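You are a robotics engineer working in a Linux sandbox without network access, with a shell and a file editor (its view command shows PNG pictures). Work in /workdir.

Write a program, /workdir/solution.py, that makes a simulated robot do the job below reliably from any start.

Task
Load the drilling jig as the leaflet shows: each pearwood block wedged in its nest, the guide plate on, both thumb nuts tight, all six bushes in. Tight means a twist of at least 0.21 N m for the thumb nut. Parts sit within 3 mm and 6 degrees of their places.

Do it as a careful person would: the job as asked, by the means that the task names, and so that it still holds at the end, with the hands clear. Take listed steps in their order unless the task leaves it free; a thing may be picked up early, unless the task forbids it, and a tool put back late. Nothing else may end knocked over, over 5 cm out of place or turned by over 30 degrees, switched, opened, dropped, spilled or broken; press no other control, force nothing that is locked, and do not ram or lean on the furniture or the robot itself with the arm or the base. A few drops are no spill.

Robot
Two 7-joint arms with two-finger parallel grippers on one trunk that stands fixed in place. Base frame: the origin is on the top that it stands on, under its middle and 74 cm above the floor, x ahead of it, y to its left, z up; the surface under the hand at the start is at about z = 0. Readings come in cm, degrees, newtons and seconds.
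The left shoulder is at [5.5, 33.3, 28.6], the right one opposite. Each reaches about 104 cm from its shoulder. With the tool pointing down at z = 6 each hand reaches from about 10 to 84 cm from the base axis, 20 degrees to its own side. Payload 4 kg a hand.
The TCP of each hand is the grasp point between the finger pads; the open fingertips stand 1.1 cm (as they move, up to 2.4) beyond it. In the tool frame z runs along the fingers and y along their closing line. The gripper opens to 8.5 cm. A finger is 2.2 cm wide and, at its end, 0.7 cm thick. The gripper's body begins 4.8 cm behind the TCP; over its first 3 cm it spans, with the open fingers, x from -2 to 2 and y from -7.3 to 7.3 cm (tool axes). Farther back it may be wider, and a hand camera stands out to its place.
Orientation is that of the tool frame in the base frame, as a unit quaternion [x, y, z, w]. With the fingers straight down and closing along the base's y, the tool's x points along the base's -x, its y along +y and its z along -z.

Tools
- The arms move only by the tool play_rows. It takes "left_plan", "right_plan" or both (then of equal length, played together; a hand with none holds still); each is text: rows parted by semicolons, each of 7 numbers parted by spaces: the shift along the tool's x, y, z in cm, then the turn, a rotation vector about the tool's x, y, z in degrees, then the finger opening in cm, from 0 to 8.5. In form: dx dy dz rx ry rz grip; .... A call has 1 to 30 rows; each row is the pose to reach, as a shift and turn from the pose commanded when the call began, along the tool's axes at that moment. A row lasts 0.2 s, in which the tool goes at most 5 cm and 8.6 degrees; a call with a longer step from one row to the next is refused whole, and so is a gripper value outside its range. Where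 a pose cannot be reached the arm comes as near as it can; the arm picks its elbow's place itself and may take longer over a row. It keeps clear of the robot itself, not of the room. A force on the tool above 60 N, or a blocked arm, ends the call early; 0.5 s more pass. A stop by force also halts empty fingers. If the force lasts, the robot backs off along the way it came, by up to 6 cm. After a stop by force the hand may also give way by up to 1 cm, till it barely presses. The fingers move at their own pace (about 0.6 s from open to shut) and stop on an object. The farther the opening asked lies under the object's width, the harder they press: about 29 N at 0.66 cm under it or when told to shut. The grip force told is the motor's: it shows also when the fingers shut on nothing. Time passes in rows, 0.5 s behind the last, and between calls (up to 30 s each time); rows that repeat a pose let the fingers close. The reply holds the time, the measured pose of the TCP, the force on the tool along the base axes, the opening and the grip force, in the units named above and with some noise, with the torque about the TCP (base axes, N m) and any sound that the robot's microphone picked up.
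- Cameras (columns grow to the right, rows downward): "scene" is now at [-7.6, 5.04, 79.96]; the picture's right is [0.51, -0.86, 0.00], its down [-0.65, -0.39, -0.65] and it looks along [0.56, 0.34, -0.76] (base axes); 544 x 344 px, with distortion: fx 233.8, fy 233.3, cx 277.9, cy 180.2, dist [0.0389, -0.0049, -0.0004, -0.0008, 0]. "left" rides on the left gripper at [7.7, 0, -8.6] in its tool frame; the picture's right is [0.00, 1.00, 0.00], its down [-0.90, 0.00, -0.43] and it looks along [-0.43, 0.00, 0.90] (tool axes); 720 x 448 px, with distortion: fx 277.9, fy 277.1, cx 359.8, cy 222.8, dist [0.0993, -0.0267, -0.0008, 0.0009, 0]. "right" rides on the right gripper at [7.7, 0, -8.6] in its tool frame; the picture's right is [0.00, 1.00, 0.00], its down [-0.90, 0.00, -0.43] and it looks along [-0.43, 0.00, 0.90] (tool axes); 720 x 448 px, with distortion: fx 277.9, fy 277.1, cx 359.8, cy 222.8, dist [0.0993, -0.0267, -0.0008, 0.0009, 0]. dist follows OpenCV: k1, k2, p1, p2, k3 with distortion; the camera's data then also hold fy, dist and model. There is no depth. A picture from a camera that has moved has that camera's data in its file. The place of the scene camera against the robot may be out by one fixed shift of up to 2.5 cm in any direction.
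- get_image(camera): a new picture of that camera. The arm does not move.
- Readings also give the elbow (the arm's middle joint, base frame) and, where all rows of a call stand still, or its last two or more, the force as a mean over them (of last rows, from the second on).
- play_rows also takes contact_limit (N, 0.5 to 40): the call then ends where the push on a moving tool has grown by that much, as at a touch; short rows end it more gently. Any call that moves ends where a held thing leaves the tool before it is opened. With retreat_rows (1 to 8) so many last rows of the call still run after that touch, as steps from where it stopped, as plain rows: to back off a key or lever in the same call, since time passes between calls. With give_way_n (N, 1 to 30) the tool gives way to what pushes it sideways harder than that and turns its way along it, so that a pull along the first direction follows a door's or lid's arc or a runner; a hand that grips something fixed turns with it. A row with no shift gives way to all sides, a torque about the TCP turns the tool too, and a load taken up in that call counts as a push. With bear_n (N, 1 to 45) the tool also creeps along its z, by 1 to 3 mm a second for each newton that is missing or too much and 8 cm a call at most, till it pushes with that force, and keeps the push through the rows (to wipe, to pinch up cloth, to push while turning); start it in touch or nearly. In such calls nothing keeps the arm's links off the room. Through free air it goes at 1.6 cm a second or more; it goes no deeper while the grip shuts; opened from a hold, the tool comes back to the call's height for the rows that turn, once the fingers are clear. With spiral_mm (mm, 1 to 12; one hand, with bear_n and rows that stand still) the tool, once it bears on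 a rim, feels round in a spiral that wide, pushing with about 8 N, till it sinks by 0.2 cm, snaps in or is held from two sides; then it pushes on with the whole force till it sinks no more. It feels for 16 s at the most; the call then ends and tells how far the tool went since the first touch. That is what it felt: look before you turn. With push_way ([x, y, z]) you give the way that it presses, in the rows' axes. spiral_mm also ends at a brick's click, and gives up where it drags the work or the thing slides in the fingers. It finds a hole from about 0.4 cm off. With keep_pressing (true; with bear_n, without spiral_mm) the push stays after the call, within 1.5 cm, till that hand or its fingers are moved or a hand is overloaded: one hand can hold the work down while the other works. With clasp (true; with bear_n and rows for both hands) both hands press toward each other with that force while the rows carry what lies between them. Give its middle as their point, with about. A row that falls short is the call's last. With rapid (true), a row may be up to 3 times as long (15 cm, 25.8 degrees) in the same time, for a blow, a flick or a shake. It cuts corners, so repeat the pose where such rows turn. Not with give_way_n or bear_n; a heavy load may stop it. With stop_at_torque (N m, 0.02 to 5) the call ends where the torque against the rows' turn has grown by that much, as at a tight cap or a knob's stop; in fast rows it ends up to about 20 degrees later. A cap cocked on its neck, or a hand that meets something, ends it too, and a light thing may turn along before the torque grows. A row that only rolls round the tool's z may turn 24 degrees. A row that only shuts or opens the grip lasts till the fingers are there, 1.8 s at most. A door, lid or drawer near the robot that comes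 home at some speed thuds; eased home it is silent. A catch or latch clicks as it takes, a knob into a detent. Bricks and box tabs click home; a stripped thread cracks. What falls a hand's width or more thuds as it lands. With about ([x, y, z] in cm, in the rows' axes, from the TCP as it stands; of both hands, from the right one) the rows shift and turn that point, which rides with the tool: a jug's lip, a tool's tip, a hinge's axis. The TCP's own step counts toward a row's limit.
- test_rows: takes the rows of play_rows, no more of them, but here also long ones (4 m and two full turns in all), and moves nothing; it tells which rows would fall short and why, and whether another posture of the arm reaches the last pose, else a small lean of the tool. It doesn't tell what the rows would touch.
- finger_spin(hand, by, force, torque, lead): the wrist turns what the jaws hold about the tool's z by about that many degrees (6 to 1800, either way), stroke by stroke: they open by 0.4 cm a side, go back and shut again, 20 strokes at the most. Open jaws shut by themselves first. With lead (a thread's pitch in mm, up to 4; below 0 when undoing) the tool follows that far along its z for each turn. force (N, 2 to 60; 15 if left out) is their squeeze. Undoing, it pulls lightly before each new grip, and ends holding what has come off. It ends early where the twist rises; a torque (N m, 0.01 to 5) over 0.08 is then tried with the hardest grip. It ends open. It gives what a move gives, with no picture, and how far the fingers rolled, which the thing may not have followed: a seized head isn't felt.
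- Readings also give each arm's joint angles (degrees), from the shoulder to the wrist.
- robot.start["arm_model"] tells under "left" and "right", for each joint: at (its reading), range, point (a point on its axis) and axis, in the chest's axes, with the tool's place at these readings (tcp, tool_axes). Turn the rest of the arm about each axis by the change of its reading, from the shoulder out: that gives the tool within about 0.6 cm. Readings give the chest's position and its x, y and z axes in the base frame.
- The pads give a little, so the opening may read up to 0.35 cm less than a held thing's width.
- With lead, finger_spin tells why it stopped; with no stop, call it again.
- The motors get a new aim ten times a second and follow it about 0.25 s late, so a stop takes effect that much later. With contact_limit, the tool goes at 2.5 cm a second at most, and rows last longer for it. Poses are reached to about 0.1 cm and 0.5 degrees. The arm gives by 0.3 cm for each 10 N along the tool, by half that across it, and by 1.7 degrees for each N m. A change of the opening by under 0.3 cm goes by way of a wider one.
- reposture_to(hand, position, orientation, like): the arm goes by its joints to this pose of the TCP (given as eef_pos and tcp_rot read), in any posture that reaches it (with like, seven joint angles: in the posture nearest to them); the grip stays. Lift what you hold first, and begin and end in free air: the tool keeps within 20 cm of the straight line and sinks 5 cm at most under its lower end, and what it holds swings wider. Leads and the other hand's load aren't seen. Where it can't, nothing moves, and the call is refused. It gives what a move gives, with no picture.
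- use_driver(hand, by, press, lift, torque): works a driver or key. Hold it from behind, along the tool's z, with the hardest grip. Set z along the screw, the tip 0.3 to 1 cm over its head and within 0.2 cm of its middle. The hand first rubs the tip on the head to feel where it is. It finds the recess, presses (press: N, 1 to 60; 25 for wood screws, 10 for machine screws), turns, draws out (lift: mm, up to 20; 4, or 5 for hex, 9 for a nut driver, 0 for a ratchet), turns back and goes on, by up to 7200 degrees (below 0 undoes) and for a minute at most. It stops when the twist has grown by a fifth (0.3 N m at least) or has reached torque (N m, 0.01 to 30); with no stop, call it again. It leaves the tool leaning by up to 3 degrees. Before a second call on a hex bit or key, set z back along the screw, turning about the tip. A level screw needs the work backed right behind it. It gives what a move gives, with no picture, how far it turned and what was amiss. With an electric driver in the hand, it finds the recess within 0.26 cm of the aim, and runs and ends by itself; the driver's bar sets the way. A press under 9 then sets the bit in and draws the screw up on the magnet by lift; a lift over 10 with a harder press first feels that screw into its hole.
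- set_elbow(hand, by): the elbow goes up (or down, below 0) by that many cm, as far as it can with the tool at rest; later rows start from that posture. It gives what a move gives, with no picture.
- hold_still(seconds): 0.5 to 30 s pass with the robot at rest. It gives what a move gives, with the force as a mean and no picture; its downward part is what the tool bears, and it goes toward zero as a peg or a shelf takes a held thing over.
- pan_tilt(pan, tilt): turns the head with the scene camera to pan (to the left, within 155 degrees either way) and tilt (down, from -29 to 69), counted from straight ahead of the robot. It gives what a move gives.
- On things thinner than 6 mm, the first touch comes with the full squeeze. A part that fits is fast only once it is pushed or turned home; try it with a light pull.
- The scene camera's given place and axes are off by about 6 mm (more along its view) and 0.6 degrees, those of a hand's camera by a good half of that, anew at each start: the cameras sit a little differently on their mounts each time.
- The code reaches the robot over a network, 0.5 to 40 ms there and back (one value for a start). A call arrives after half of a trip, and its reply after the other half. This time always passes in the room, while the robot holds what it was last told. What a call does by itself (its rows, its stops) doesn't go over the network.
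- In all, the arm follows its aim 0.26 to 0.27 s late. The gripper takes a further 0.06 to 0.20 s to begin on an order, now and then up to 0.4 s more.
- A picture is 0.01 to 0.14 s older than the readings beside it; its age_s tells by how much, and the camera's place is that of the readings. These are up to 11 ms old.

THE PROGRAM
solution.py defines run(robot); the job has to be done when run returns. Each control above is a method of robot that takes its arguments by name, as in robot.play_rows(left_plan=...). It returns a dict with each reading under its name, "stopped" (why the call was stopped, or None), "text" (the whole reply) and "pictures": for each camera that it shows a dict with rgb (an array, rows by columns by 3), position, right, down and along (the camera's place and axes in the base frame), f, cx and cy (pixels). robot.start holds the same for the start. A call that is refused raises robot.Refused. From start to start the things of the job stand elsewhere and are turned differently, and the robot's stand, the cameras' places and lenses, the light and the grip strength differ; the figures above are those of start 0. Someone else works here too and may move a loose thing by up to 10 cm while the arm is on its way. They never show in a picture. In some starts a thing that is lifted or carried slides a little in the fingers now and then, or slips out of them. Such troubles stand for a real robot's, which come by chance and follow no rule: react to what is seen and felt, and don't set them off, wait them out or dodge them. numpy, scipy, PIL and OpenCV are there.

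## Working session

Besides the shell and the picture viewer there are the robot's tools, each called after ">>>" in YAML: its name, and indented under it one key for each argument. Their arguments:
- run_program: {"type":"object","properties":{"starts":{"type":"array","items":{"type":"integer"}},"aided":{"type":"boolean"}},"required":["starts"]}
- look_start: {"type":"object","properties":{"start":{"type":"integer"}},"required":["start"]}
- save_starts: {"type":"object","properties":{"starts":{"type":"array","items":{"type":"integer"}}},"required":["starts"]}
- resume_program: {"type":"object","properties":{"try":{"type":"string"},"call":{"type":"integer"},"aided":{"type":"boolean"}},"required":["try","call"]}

Start 0 reads:
clock: 0.0
left_eef_pos: [7.18, 80.52, 30.55]
left_tcp_rot: [0.0, 1.0, 0.0, 0.0]
left_contact_force: [-0.6, 0.2, -0.2]
left_wrist_torque: [0.0, 0.01, -0.02]
left_opening: 8.49
left_gripper_force: 0.2
left_joint angles: [-61.1, 26.8, 44.8, 78.4, -18.7, 82.3, -74.7]
left_elbow: [14.63, 50.39, 66.03]
right_eef_pos: [37.24, 5.45, 30.52]
right_tcp_rot: [0.001, 1.0, 0.001, 0.0]
right_contact_force: [-0.3, 0.1, -1.0]
right_wrist_torque: [0.04, 0.01, -0.01]
right_opening: 8.52
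right_gripper_force: 0.0
right_joint angles: [52.3, 26.0, 2.6, 73.0, -1.2, 81.0, 130.2]
right_elbow: [17.7, -18.81, 66.26]
chest position: [0.01, -0.0, 28.57]
chest axes: [[1.0, -0.0004, 0.0], [0.0004, 1.0, 0.0], [0.0, 0.0, 1.0]]
head pan, tilt: [31.0, 49.2]
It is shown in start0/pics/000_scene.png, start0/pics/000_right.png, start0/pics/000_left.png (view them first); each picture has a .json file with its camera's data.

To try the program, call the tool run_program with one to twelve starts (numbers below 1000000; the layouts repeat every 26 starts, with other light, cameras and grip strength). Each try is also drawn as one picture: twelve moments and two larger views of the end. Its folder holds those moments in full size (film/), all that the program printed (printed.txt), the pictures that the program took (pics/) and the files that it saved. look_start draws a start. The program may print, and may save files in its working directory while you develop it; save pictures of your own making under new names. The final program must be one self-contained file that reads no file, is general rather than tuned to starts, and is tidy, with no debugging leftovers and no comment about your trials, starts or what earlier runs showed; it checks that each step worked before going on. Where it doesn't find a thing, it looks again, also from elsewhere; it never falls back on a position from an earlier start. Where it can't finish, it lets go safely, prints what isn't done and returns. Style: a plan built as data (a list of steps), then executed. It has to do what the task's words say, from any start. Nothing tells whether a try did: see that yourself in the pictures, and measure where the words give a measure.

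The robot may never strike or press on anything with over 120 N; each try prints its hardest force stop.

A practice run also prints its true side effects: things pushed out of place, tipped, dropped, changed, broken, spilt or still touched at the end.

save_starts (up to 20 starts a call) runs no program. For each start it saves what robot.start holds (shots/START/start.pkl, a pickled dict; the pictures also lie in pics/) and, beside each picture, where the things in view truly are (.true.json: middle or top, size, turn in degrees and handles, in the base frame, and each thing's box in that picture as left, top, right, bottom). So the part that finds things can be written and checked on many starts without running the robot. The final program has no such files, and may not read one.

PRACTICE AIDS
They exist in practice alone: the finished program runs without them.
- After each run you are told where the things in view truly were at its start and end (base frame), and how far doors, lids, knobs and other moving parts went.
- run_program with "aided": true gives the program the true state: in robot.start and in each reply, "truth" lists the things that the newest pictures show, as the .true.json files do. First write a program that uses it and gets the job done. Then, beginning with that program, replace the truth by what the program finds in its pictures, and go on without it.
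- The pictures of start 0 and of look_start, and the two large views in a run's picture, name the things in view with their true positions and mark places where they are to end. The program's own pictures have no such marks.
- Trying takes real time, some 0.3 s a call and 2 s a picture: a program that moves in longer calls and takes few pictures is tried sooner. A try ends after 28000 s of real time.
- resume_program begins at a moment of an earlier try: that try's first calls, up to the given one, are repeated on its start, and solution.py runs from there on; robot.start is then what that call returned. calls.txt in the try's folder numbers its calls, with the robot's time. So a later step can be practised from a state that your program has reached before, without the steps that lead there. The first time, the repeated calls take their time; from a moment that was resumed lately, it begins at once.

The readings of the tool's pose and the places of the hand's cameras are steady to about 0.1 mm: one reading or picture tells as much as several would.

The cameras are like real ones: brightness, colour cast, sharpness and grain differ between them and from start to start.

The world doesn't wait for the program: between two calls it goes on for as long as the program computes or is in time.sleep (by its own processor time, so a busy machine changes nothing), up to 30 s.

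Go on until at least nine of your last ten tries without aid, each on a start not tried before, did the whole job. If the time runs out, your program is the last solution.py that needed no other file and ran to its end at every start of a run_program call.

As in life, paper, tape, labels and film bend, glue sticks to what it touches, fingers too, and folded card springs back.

```bash
cd /workdir; ls -laR . | head -50; nproc; free -g; python3 -V; pip list 2>/dev/null | head -50
```

```text
.:
total 16
drwxr-xr-x  4 agent agent 4096 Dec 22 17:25 .
drwxr-xr-x 22 root  root  4096 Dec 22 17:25 ..
drwxr-xr-x  2 agent agent 4096 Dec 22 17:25 pics
drwxr-xr-x  3 agent agent 4096 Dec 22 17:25 start0

./pics:
total 8
drwxr-xr-x 2 agent agent 4096 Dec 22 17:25 .
drwxr-xr-x 4 agent agent 4096 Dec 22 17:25 ..

./start0:
total 12
drwxr-xr-x 3 agent agent 4096 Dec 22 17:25 .
drwxr-xr-x 4 agent agent 4096 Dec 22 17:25 ..
drwxr-xr-x 2 agent agent 4096 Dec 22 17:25 pics

./start0/pics:
total 1060
drwxr-xr-x 2 agent agent   4096 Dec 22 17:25 .
drwxr-xr-x 3 agent agent   4096 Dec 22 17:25 ..
-rw-r--r-- 1 agent agent    267 Jan  1  1970 000_left.json
-rw-r--r-- 1 agent agent 386552 Jan  1  1970 000_left.png
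-rw-r--r-- 1 agent agent    270 Jan  1  1970 000_right.json
-rw-r--r-- 1 agent agent 412874 Jan  1  1970 000_right.png
-rw-r--r-- 1 agent agent    270 Jan  1  1970 000_scene.json
-rw-r--r-- 1 agent agent 258171 Jan  1  1970 000_scene.png
2
               total        used        free      shared  buff/cache   available
Mem:               3           0           3           0           0           3
Swap:              0           0           0
Python 3.13.15
```

View /workdir/start0/pics/000_scene.png

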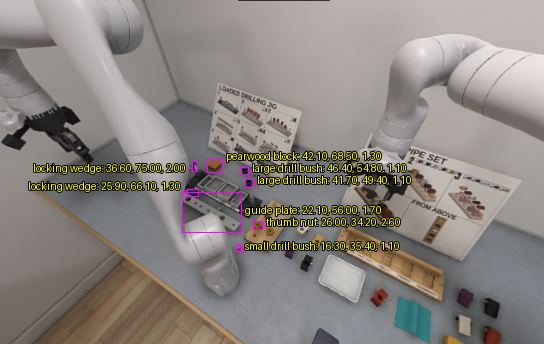

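View /workdir/start0/pics/000_right.png

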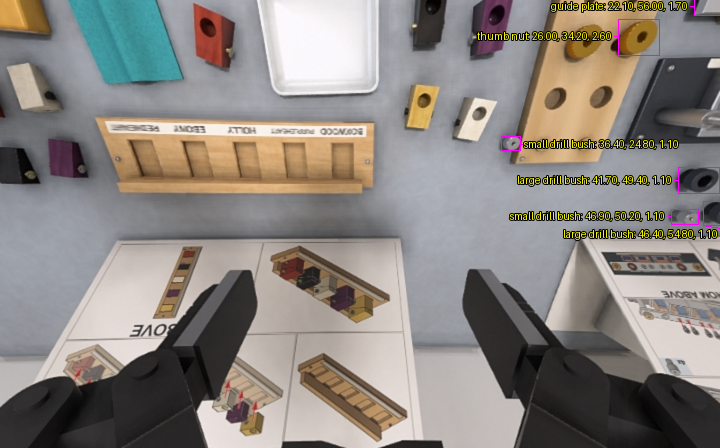

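View /workdir/start0/pics/000_left.png

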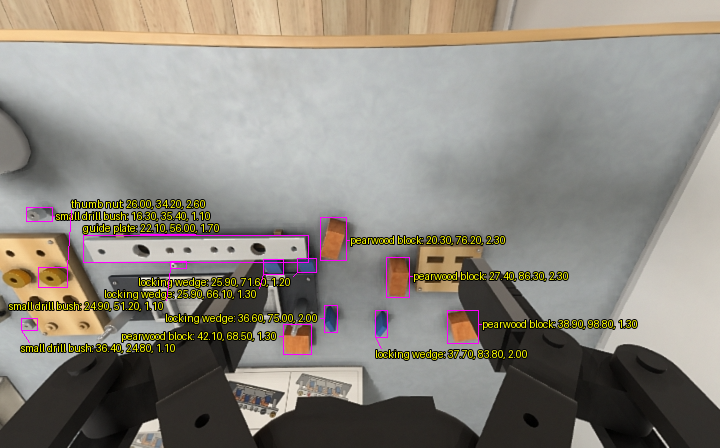

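>>> save_starts:
  starts: [0,1,2,3,4,5,6,7,8,9,10,11,12,13,14,15,16,17,18,19]

```text
shots/0: start.pkl, pics/000_scene.true.json, pics/000_right.true.json, pics/000_left.true.json
shots/1: start.pkl, pics/000_scene.true.json, pics/000_right.true.json, pics/000_left.true.json
shots/2: start.pkl, pics/000_scene.true.json, pics/000_right.true.json, pics/000_left.true.json
shots/3: start.pkl, pics/000_scene.true.json, pics/000_right.true.json, pics/000_left.true.json
shots/4: start.pkl, pics/000_scene.true.json, pics/000_right.true.json, pics/000_left.true.json
shots/5: start.pkl, pics/000_scene.true.json, pics/000_right.true.json, pics/000_left.true.json
shots/6: start.pkl, pics/000_scene.true.json, pics/000_right.true.json, pics/000_left.true.json
shots/7: start.pkl, pics/000_scene.true.json, pics/000_right.true.json, pics/000_left.true.json
shots/8: start.pkl, pics/000_scene.true.json, pics/000_right.true.json, pics/000_left.true.json
shots/9: start.pkl, pics/000_scene.true.json, pics/000_right.true.json, pics/000_left.true.json
shots/10: start.pkl, pics/000_scene.true.json, pics/000_right.true.json, pics/000_left.true.json
shots/11: start.pkl, pics/000_scene.true.json, pics/000_right.true.json, pics/000_left.true.json
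shots/12: start.pkl, pics/000_scene.true.json, pics/000_right.true.json, pics/000_left.true.json
shots/13: start.pkl, pics/000_scene.true.json, pics/000_right.true.json, pics/000_left.true.json
shots/14: start.pkl, pics/000_scene.true.json, pics/000_right.true.json, pics/000_left.true.json
shots/15: start.pkl, pics/000_scene.true.json, pics/000_right.true.json, pics/000_left.true.json
shots/16: start.pkl, pics/000_scene.true.json, pics/000_right.true.json, pics/000_left.true.json
shots/17: start.pkl, pics/000_scene.true.json, pics/000_right.true.json, pics/000_left.true.json
shots/18: start.pkl, pics/000_scene.true.json, pics/000_right.true.json, pics/000_left.true.json
shots/19: start.pkl, pics/000_scene.true.json, pics/000_right.true.json, pics/000_left.true.json
```

>>> look_start:
  start: 1

```text
clock: 0.0
left_eef_pos: [6.24, 67.66, 34.64]
left_tcp_rot: [0.0, 1.0, 0.0, 0.0]
left_contact_force: [1.0, 0.2, 0.1]
left_wrist_torque: [-0.02, -0.02, -0.01]
left_opening: 8.54
left_gripper_force: 0.0
left_joint angles: [-84.1, 4.8, 6.4, 94.3, -0.5, 81.0, -89.5]
left_elbow: [5.74, 36.6, 70.72]
right_eef_pos: [37.42, 3.91, 29.04]
right_tcp_rot: [0.001, 1.0, 0.0, 0.0]
right_contact_force: [-0.2, -0.2, -0.9]
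right_wrist_torque: [0.03, 0.01, -0.01]
right_opening: 8.51
right_gripper_force: 0.1
right_joint angles: [49.5, 25.0, 0.1, 77.4, 0.0, 77.6, 130.6]
right_elbow: [17.95, -19.81, 66.78]
chest position: [-0.0, 0.02, 28.57]
chest axes: [[1.0, -0.0004, 0.0], [0.0004, 1.0, 0.0], [0.0, 0.0, 1.0]]
head pan, tilt: [43.0, 56.0]
pictures: runs/002_start1/pics/000_scene.png, runs/002_start1/pics/000_right.png, runs/002_start1/pics/000_left.png
```

```bash
cd /workdir; cat start0/pics/*.json; python3 -c "
import numpy, scipy, cv2, PIL
print(numpy.__version__, scipy.__version__, cv2.__version__, PIL.__version__)"; python3 -c "import matplotlib" ; which gcc g++ cc
```

```text
{"position": [-0.41, 80.55, 39.25], "right": [-0.0002, 1.0, 0.0003], "down": [0.9023, -0.0, 0.431], "along": [0.431, 0.0004, -0.9023], "f": 277.9, "cx": 359.8, "cy": 222.8, "fy": 277.1, "dist": [0.0993, -0.0267, -0.0008, 0.0009, 0], "model": "radial", "age_s": 0.017}{"position": [29.63, 5.51, 39.25], "right": [0.0012, 1.0, 0.0021], "down": [0.9026, -0.0019, 0.4305], "along": [0.4305, 0.0014, -0.9026], "f": 277.9, "cx": 359.8, "cy": 222.8, "fy": 277.1, "dist": [0.0993, -0.0267, -0.0008, 0.0009, 0], "model": "radial", "age_s": 0.026}{"position": [-7.6, 5.04, 79.96], "right": [0.5145, -0.8575, 0.0], "down": [-0.6494, -0.3896, -0.6531], "along": [0.56, 0.336, -0.7573], "f": 233.8, "cx": 277.9, "cy": 180.2, "fy": 233.3, "dist": [0.0389, -0.0049, -0.0004, -0.0008, 0], "model": "radial", "age_s": 0.018}2.3.5 1.16.1 4.12.0 12.3.0Traceback (most recent call last):
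  File "<string>", line 1, in <module>
    import matplotlib
ModuleNotFoundError: No module named 'matplotlib'
which: no gcc in (/usr/local/sbin:/usr/local/bin:/usr/sbin:/usr/bin:/sbin:/bin)
which: no g++ in (/usr/local/sbin:/usr/local/bin:/usr/sbin:/usr/bin:/sbin:/bin)
which: no cc in (/usr/local/sbin:/usr/local/bin:/usr/sbin:/usr/bin:/sbin:/bin)
```

>>> save_starts:
  starts: [20,21,22,23,24,25,26,27]

```text
shots/20: start.pkl, pics/000_scene.true.json, pics/000_right.true.json, pics/000_left.true.json
shots/21: start.pkl, pics/000_scene.true.json, pics/000_right.true.json, pics/000_left.true.json
shots/22: start.pkl, pics/000_scene.true.json, pics/000_right.true.json, pics/000_left.true.json
shots/23: start.pkl, pics/000_scene.true.json, pics/000_right.true.json, pics/000_left.true.json
shots/24: start.pkl, pics/000_scene.true.json, pics/000_right.true.json, pics/000_left.true.json
shots/25: start.pkl, pics/000_scene.true.json, pics/000_right.true.json, pics/000_left.true.json
shots/26: start.pkl, pics/000_scene.true.json, pics/000_right.true.json, pics/000_left.true.json
shots/27: start.pkl, pics/000_scene.true.json, pics/000_right.true.json, pics/000_left.true.json
```

```bash
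cd /workdir; ls shots/0 shots/0/pics; for c in scene left right; do cat shots/0/pics/000_$c.true.json; echo; done; python3 -c "
import pickle
s=pickle.load(open('shots/0/start.pkl','rb'))
for k,v in s.items():
    if k=='pictures':
        for c,p in v.items(): print(c,{a:(b if a!='rgb' else b.shape) for a,b in p.items()})
    else: print(k,repr(v))
"
```

```text
shots/0:
pics
start.pkl

shots/0/pics:
000_left.json
000_left.png
000_left.true.json
000_right.json
000_right.png
000_right.true.json
000_scene.json
000_scene.png
000_scene.true.json
{"time_s": 0.0, "things": [{"name": "pearwood block", "centre": [27.4, 86.3, 2.3], "size": [4.5, 4.5, 2.6], "yaw": -5.0, "tilt": 90, "foot_top_z": [0.0, 4.5]}, {"name": "locking wedge", "centre": [25.9, 71.6, 1.2], "size": [2.4, 1.0, 4.0], "yaw": 90.0, "tilt": 61, "foot_top_z": [-0.2, 2.7]}, {"name": "pearwood block", "centre": [42.1, 68.5, 1.3], "size": [4.5, 4.5, 2.6], "yaw": 177.0, "tilt": 0, "foot_top_z": [0.0, 2.6], "box": [207, 159, 222, 172]}, {"name": "locking wedge", "centre": [25.9, 66.1, 1.3], "size": [2.4, 1.0, 4.0], "yaw": -90.0, "tilt": 60, "foot_top_z": [-0.2, 2.7], "box": [187, 189, 198, 196]}, {"name": "pearwood block", "centre": [38.9, 98.8, 1.3], "size": [4.5, 4.5, 2.6], "yaw": 15.0, "tilt": 0, "foot_top_z": [0.0, 2.6]}, {"name": "locking wedge", "centre": [36.6, 75.0, 2.0], "size": [2.4, 1.0, 4.0], "yaw": -156.0, "tilt": 0, "foot_top_z": [0.0, 4.0], "box": [192, 161, 197, 171]}, {"name": "pearwood block", "centre": [20.3, 76.2, 2.3], "size": [4.5, 4.5, 2.6], "yaw": -80.0, "tilt": 90, "foot_top_z": [0.0, 4.5]}, {"name": "locking wedge", "centre": [37.7, 83.8, 2.0], "size": [2.4, 1.0, 4.0], "yaw": -32.0, "tilt": 0, "foot_top_z": [0.0, 4.0]}, {"name": "guide plate", "centre": [22.1, 56.0, 1.7], "size": [31.6, 3.8,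 1.0], "yaw": -90.0, "tilt": 0, "foot_top_z": [1.2, 2.2], "box": [182, 192, 241, 232]}, {"name": "small drill bush", "centre": [16.3, 35.4, 1.1], "size": [1.6, 1.6, 2.2], "yaw": 14.0, "tilt": 0, "foot_top_z": [0.0, 2.2], "box": [236, 244, 241, 251]}, {"name": "small drill bush", "centre": [46.9, 50.2, 1.1], "size": [1.6, 1.6, 2.2], "yaw": 132.0, "tilt": 0, "foot_top_z": [0.0, 2.2]}, {"name": "small drill bush", "centre": [24.9, 51.2, 1.1], "size": [1.6, 1.6, 2.2], "yaw": -13.0, "tilt": 180, "foot_top_z": [0.0, 2.2]}, {"name": "small drill bush", "centre": [36.4, 24.8, 1.1], "size": [1.6, 1.6, 2.2], "yaw": 59.0, "tilt": 0, "foot_top_z": [0.0, 2.2]}, {"name": "large drill bush", "centre": [41.7, 49.4, 1.1], "size": [3.0, 2.9, 2.2], "yaw": 103.0, "tilt": 0, "foot_top_z": [0.0, 2.2], "box": [245, 179, 253, 187]}, {"name": "large drill bush", "centre": [46.4, 54.8, 1.1], "size": [3.0, 2.9, 2.2], "yaw": 164.0, "tilt": 0, "foot_top_z": [0.0, 2.2], "box": [241, 167, 248, 174]}, {"name": "thumb nut", "centre": [26.0, 34.2, 2.6], "size": [2.8, 2.8, 1.5], "yaw": -89.0, "tilt": 0, "foot_top_z": [1.8, 3.3], "box": [253, 221, 262, 229]}]}
{"time_s": 0.0, "things": [{"name": "pearwood block", "centre": [27.4, 86.3, 2.3], "size": [4.5, 4.5, 2.6], "yaw": -5.0, "tilt": 90, "foot_top_z": [0.0, 4.5], "box": [386, 257, 409, 297]}, {"name": "locking wedge", "centre": [25.9, 71.6, 1.2], "size": [2.4, 1.0, 4.0], "yaw": 90.0, "tilt": 61, "foot_top_z": [-0.2, 2.7], "box": [297, 258, 316, 272]}, {"name": "pearwood block", "centre": [42.1, 68.5, 1.3], "size": [4.5, 4.5, 2.6], "yaw": 177.0, "tilt": 0, "foot_top_z": [0.0, 2.6], "box": [283, 324, 311, 354]}, {"name": "locking wedge", "centre": [25.9, 66.1, 1.3], "size": [2.4, 1.0, 4.0], "yaw": -90.0, "tilt": 60, "foot_top_z": [-0.2, 2.7], "box": [263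, 259, 283, 274]}, {"name": "pearwood block", "centre": [38.9, 98.8, 1.3], "size": [4.5, 4.5, 2.6], "yaw": 15.0, "tilt": 0, "foot_top_z": [0.0, 2.6], "box": [447, 310, 478, 343]}, {"name": "locking wedge", "centre": [36.6, 75.0, 2.0], "size": [2.4, 1.0, 4.0], "yaw": -156.0, "tilt": 0, "foot_top_z": [0.0, 4.0], "box": [324, 305, 337, 332]}, {"name": "pearwood block", "centre": [20.3, 76.2, 2.3], "size": [4.5, 4.5, 2.6], "yaw": -80.0, "tilt": 90, "foot_top_z": [0.0, 4.5], "box": [320, 217, 346, 260]}, {"name": "locking wedge", "centre": [37.7, 83.8, 2.0], "size": [2.4, 1.0, 4.0], "yaw": -32.0, "tilt": 0, "foot_top_z": [0.0, 4.0], "box": [375, 310, 387, 337]}, {"name": "guide plate", "centre": [22.1, 56.0, 1.7], "size": [31.6, 3.8, 1.0], "yaw": -90.0, "tilt": 0, "foot_top_z": [1.2, 2.2], "box": [83, 235, 308, 262]}, {"name": "small drill bush", "centre": [16.3, 35.4, 1.1], "size": [1.6, 1.6, 2.2], "yaw": 14.0, "tilt": 0, "foot_top_z": [0.0, 2.2], "box": [26, 207, 52, 221]}, {"name": "small drill bush", "centre": [46.9, 50.2, 1.1], "size": [1.6, 1.6, 2.2], "yaw": 132.0, "tilt": 0, "foot_top_z": [0.0, 2.2]}, {"name": "small drill bush", "centre": [24.9, 51.2, 1.1], "size": [1.6, 1.6, 2.2], "yaw": -13.0, "tilt": 180, "foot_top_z": [0.0, 2.2], "box": [170, 261, 186, 268]}, {"name": "small drill bush", "centre": [36.4, 24.8, 1.1], "size": [1.6, 1.6, 2.2], "yaw": 59.0, "tilt": 0, "foot_top_z": [0.0, 2.2], "box": [21, 318, 37, 330]}, {"name": "large drill bush", "centre": [41.7, 49.4, 1.1], "size": [3.0, 2.9, 2.2], "yaw": 103.0, "tilt": 0, "foot_top_z": [0.0, 2.2]}, {"name": "large drill bush", "centre": [46.4, 54.8, 1.1], "size": [3.0, 2.9, 2.2], "yaw": 164.0, "tilt": 0, "foot_top_z": [0.0, 2.2]}, {"name": "thumb nut", "centre": [26.0, 34.2, 2.6], "size": [2.8, 2.8, 1.5], "yaw":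 -89.0, "tilt": 0, "foot_top_z": [1.8, 3.3], "box": [38, 267, 67, 287]}]}
{"time_s": 0.0, "things": [{"name": "pearwood block", "centre": [27.4, 86.3, 2.3], "size": [4.5, 4.5, 2.6], "yaw": -5.0, "tilt": 90, "foot_top_z": [0.0, 4.5]}, {"name": "locking wedge", "centre": [25.9, 71.6, 1.2], "size": [2.4, 1.0, 4.0], "yaw": 90.0, "tilt": 61, "foot_top_z": [-0.2, 2.7]}, {"name": "pearwood block", "centre": [42.1, 68.5, 1.3], "size": [4.5, 4.5, 2.6], "yaw": 177.0, "tilt": 0, "foot_top_z": [0.0, 2.6]}, {"name": "locking wedge", "centre": [25.9, 66.1, 1.3], "size": [2.4, 1.0, 4.0], "yaw": -90.0, "tilt": 60, "foot_top_z": [-0.2, 2.7]}, {"name": "pearwood block", "centre": [38.9, 98.8, 1.3], "size": [4.5, 4.5, 2.6], "yaw": 15.0, "tilt": 0, "foot_top_z": [0.0, 2.6]}, {"name": "locking wedge", "centre": [36.6, 75.0, 2.0], "size": [2.4, 1.0, 4.0], "yaw": -156.0, "tilt": 0, "foot_top_z": [0.0, 4.0]}, {"name": "pearwood block", "centre": [20.3, 76.2, 2.3], "size": [4.5, 4.5, 2.6], "yaw": -80.0, "tilt": 90, "foot_top_z": [0.0, 4.5]}, {"name": "locking wedge", "centre": [37.7, 83.8, 2.0], "size": [2.4, 1.0, 4.0], "yaw": -32.0, "tilt": 0, "foot_top_z": [0.0, 4.0]}, {"name": "guide plate", "centre": [22.1, 56.0, 1.7], "size": [31.6, 3.8, 1.0], "yaw": -90.0, "tilt": 0, "foot_top_z": [1.2, 2.2], "box": [694, -14, 740, 15]}, {"name": "small drill bush", "centre": [16.3, 35.4, 1.1], "size": [1.6, 1.6, 2.2], "yaw": 14.0, "tilt": 0, "foot_top_z": [0.0, 2.2]}, {"name": "small drill bush", "centre": [46.9, 50.2, 1.1], "size": [1.6, 1.6, 2.2], "yaw": 132.0, "tilt": 0, "foot_top_z": [0.0, 2.2], "box": [671, 209, 698, 224]}, {"name": "small drill bush", "centre": [24.9, 51.2, 1.1], "size": [1.6, 1.6, 2.2], "yaw": -13.0, "tilt": 180, "foot_top_z": [0.0, 2.2]}, {"name": "small drill bush", "centre": [36.4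, 24.8, 1.1], "size": [1.6, 1.6, 2.2], "yaw": 59.0, "tilt": 0, "foot_top_z": [0.0, 2.2], "box": [501, 136, 520, 150]}, {"name": "large drill bush", "centre": [41.7, 49.4, 1.1], "size": [3.0, 2.9, 2.2], "yaw": 103.0, "tilt": 0, "foot_top_z": [0.0, 2.2], "box": [678, 167, 719, 193]}, {"name": "large drill bush", "centre": [46.4, 54.8, 1.1], "size": [3.0, 2.9, 2.2], "yaw": 164.0, "tilt": 0, "foot_top_z": [0.0, 2.2], "box": [703, 201, 739, 225]}, {"name": "thumb nut", "centre": [26.0, 34.2, 2.6], "size": [2.8, 2.8, 1.5], "yaw": -89.0, "tilt": 0, "foot_top_z": [1.8, 3.3], "box": [618, 19, 659, 55]}]}
stopped None
text 'clock: 0.0\nleft_eef_pos: [7.18, 80.52, 30.55]\nleft_tcp_rot: [0.0, 1.0, 0.0, 0.0]\nleft_contact_force: [-0.6, 0.2, -0.2]\nleft_wrist_torque: [0.0, 0.01, -0.02]\nleft_opening: 8.49\nleft_gripper_force: 0.2\nleft_joint angles: [-61.1, 26.8, 44.8, 78.4, -18.7, 82.3, -74.7]\nleft_elbow: [14.63, 50.39, 66.03]\nright_eef_pos: [37.24, 5.45, 30.52]\nright_tcp_rot: [0.001, 1.0, 0.001, 0.0]\nright_contact_force: [-0.3, 0.1, -1.0]\nright_wrist_torque: [0.04, 0.01, -0.01]\nright_opening: 8.52\nright_gripper_force: 0.0\nright_joint angles: [52.3, 26.0, 2.6, 73.0, -1.2, 81.0, 130.2]\nright_elbow: [17.7, -18.81, 66.26]\nchest position: [0.01, -0.0, 28.57]\nchest axes: [[1.0, -0.0004, 0.0], [0.0004, 1.0, 0.0], [0.0, 0.0, 1.0]]\nhead pan, tilt: [31.0, 49.2]'
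clock 0.0
left_eef_pos [7.18, 80.52, 30.55]
left_tcp_rot [0.0, 1.0, 0.0, 0.0]
left_contact_force [-0.6, 0.2, -0.2]
left_wrist_torque [0.0, 0.01, -0.02]
left_opening 8.49
left_gripper_force 0.2
left_joint angles [-61.1, 26.8, 44.8, 78.4, -18.7, 82.3, -74.7]
left_elbow [14.63, 50.39, 66.03]
right_eef_pos [37.24, 5.45, 30.52]
right_tcp_rot [0.001, 1.0, 0.001, 0.0]
right_contact_force [-0.3, 0.1, -1.0]
right_wrist_torque [0.04, 0.01, -0.01]
right_opening 8.52
right_gripper_force 0.0
right_joint angles [52.3, 26.0, 2.6, 73.0, -1.2, 81.0, 130.2]
right_elbow [17.7, -18.81, 66.26]
chest position [0.01, -0.0, 28.57]
chest axes [[1.0, -0.0004, 0.0], [0.0004, 1.0, 0.0], [0.0, 0.0, 1.0]]
head pan, tilt [31.0, 49.2]
scene {'position': array([-7.6 ,  5.04, 79.96]), 'right': array([ 0.5145, -0.8575,  0.    ]), 'down': array([-0.6494, -0.3896, -0.6531]), 'along': array([ 0.56  ,  0.336 , -0.7573]), 'f': 233.8, 'cx': 277.9, 'cy': 180.2, 'fy': 233.3, 'dist': array([ 0.0389, -0.0049, -0.0004, -0.0008,  0.    ]), 'model': 'radial', 'age_s': 0.018, 'rgb': (344, 544, 3)}
right {'position': array([29.63,  5.51, 39.25]), 'right': array([0.0012, 1.    , 0.0021]), 'down': array([ 0.9026, -0.0019,  0.4305]), 'along': array([ 0.4305,  0.0014, -0.9026]), 'f': 277.9, 'cx': 359.8, 'cy': 222.8, 'fy': 277.1, 'dist': array([ 0.0993, -0.0267, -0.0008,  0.0009,  0.    ]), 'model': 'radial', 'age_s': 0.026, 'rgb': (448, 720, 3)}
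left {'position': array([-0.41, 80.55, 39.25]), 'right': array([-2.e-04,  1.e+00,  3.e-04]), 'down': array([ 0.9023, -0.    ,  0.431 ]), 'along': array([ 4.310e-01,  4.000e-04, -9.023e-01]), 'f': 277.9, 'cx': 359.8, 'cy': 222.8, 'fy': 277.1, 'dist': array([ 0.0993, -0.0267, -0.0008,  0.0009,  0.    ]), 'model': 'radial', 'age_s': 0.017, 'rgb': (448, 720, 3)}
arm_model {'left': {'at': [-61.13, 26.84, 44.83, 78.39, -18.73, 82.29, -74.7], 'range': [[-175.0, 175.0], [-126.0, 126.0], [-175.0, 175.0], [2.0, 145.0], [-175.0, 175.0], [-117.0, 117.0], [-175.0, 175.0]], 'point': [[6.0, 33.0, -12.83], [5.53, 33.26, 0.0], [9.56, 41.89, 18.77], [14.74, 50.34, 37.34], [9.87, 70.39, 34.35], [7.12, 80.52, 32.93], [7.14, 80.53, 16.18]], 'axis': [[0.0, 0.0, -1.0], [-0.8757, 0.4829, 0.0], [0.218, 0.3954, 0.8922], [-0.9248, -0.2083, 0.3183], [-0.2615, 0.9558, -0.1341], [-0.9646, -0.2639, 0.0001], [-0.0001, 0.0, -1.0]], 'slides': [False, False, False, False, False, False, False], 'tcp': [7.14, 80.53, 1.98], 'tool_axes': [[-1.0, 0.0, 0.0001], [0.0, 1.0, 0.0], [-0.0001, 0.0, -1.0]]}, 'right': {'at': [52.27, 25.99, 2.56, 73.03, -1.22, 80.96, 130.16], 'range': [[-175.0, 175.0], [-126.0, 126.0], [-175.0, 175.0], [2.0, 145.0], [-175.0, 175.0], [-117.0, 117.0], [-175.0, 175.0]], 'point': [[6.0, -33.0, -12.83], [6.43, -33.33, 0.0], [12.57, -26.43, 18.91], [17.72, -18.73, 37.81], [30.53, -2.6, 34.54], [37.27, 5.41, 32.89], [37.25, 5.44, 16.14]], 'axis': [[0.0, 0.0, 1.0], [-0.7909, 0.612, 0.0], [-0.2682, -0.3466, -0.8989], [-0.7655, 0.6431, -0.0196], [-0.6377, -0.7543, 0.1563], [-0.7635, 0.6458, 0.0015], [0.0006, -0.0016, 1.0]], 'slides': [False, False, False, False, False, False, False], 'tcp': [37.24, 5.47, 1.94], 'tool_axes': [[-1.0, 0.0011, 0.0006], [0.0011, 1.0, 0.0016], [-0.0006, 0.0016, -1.0]]}}
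```

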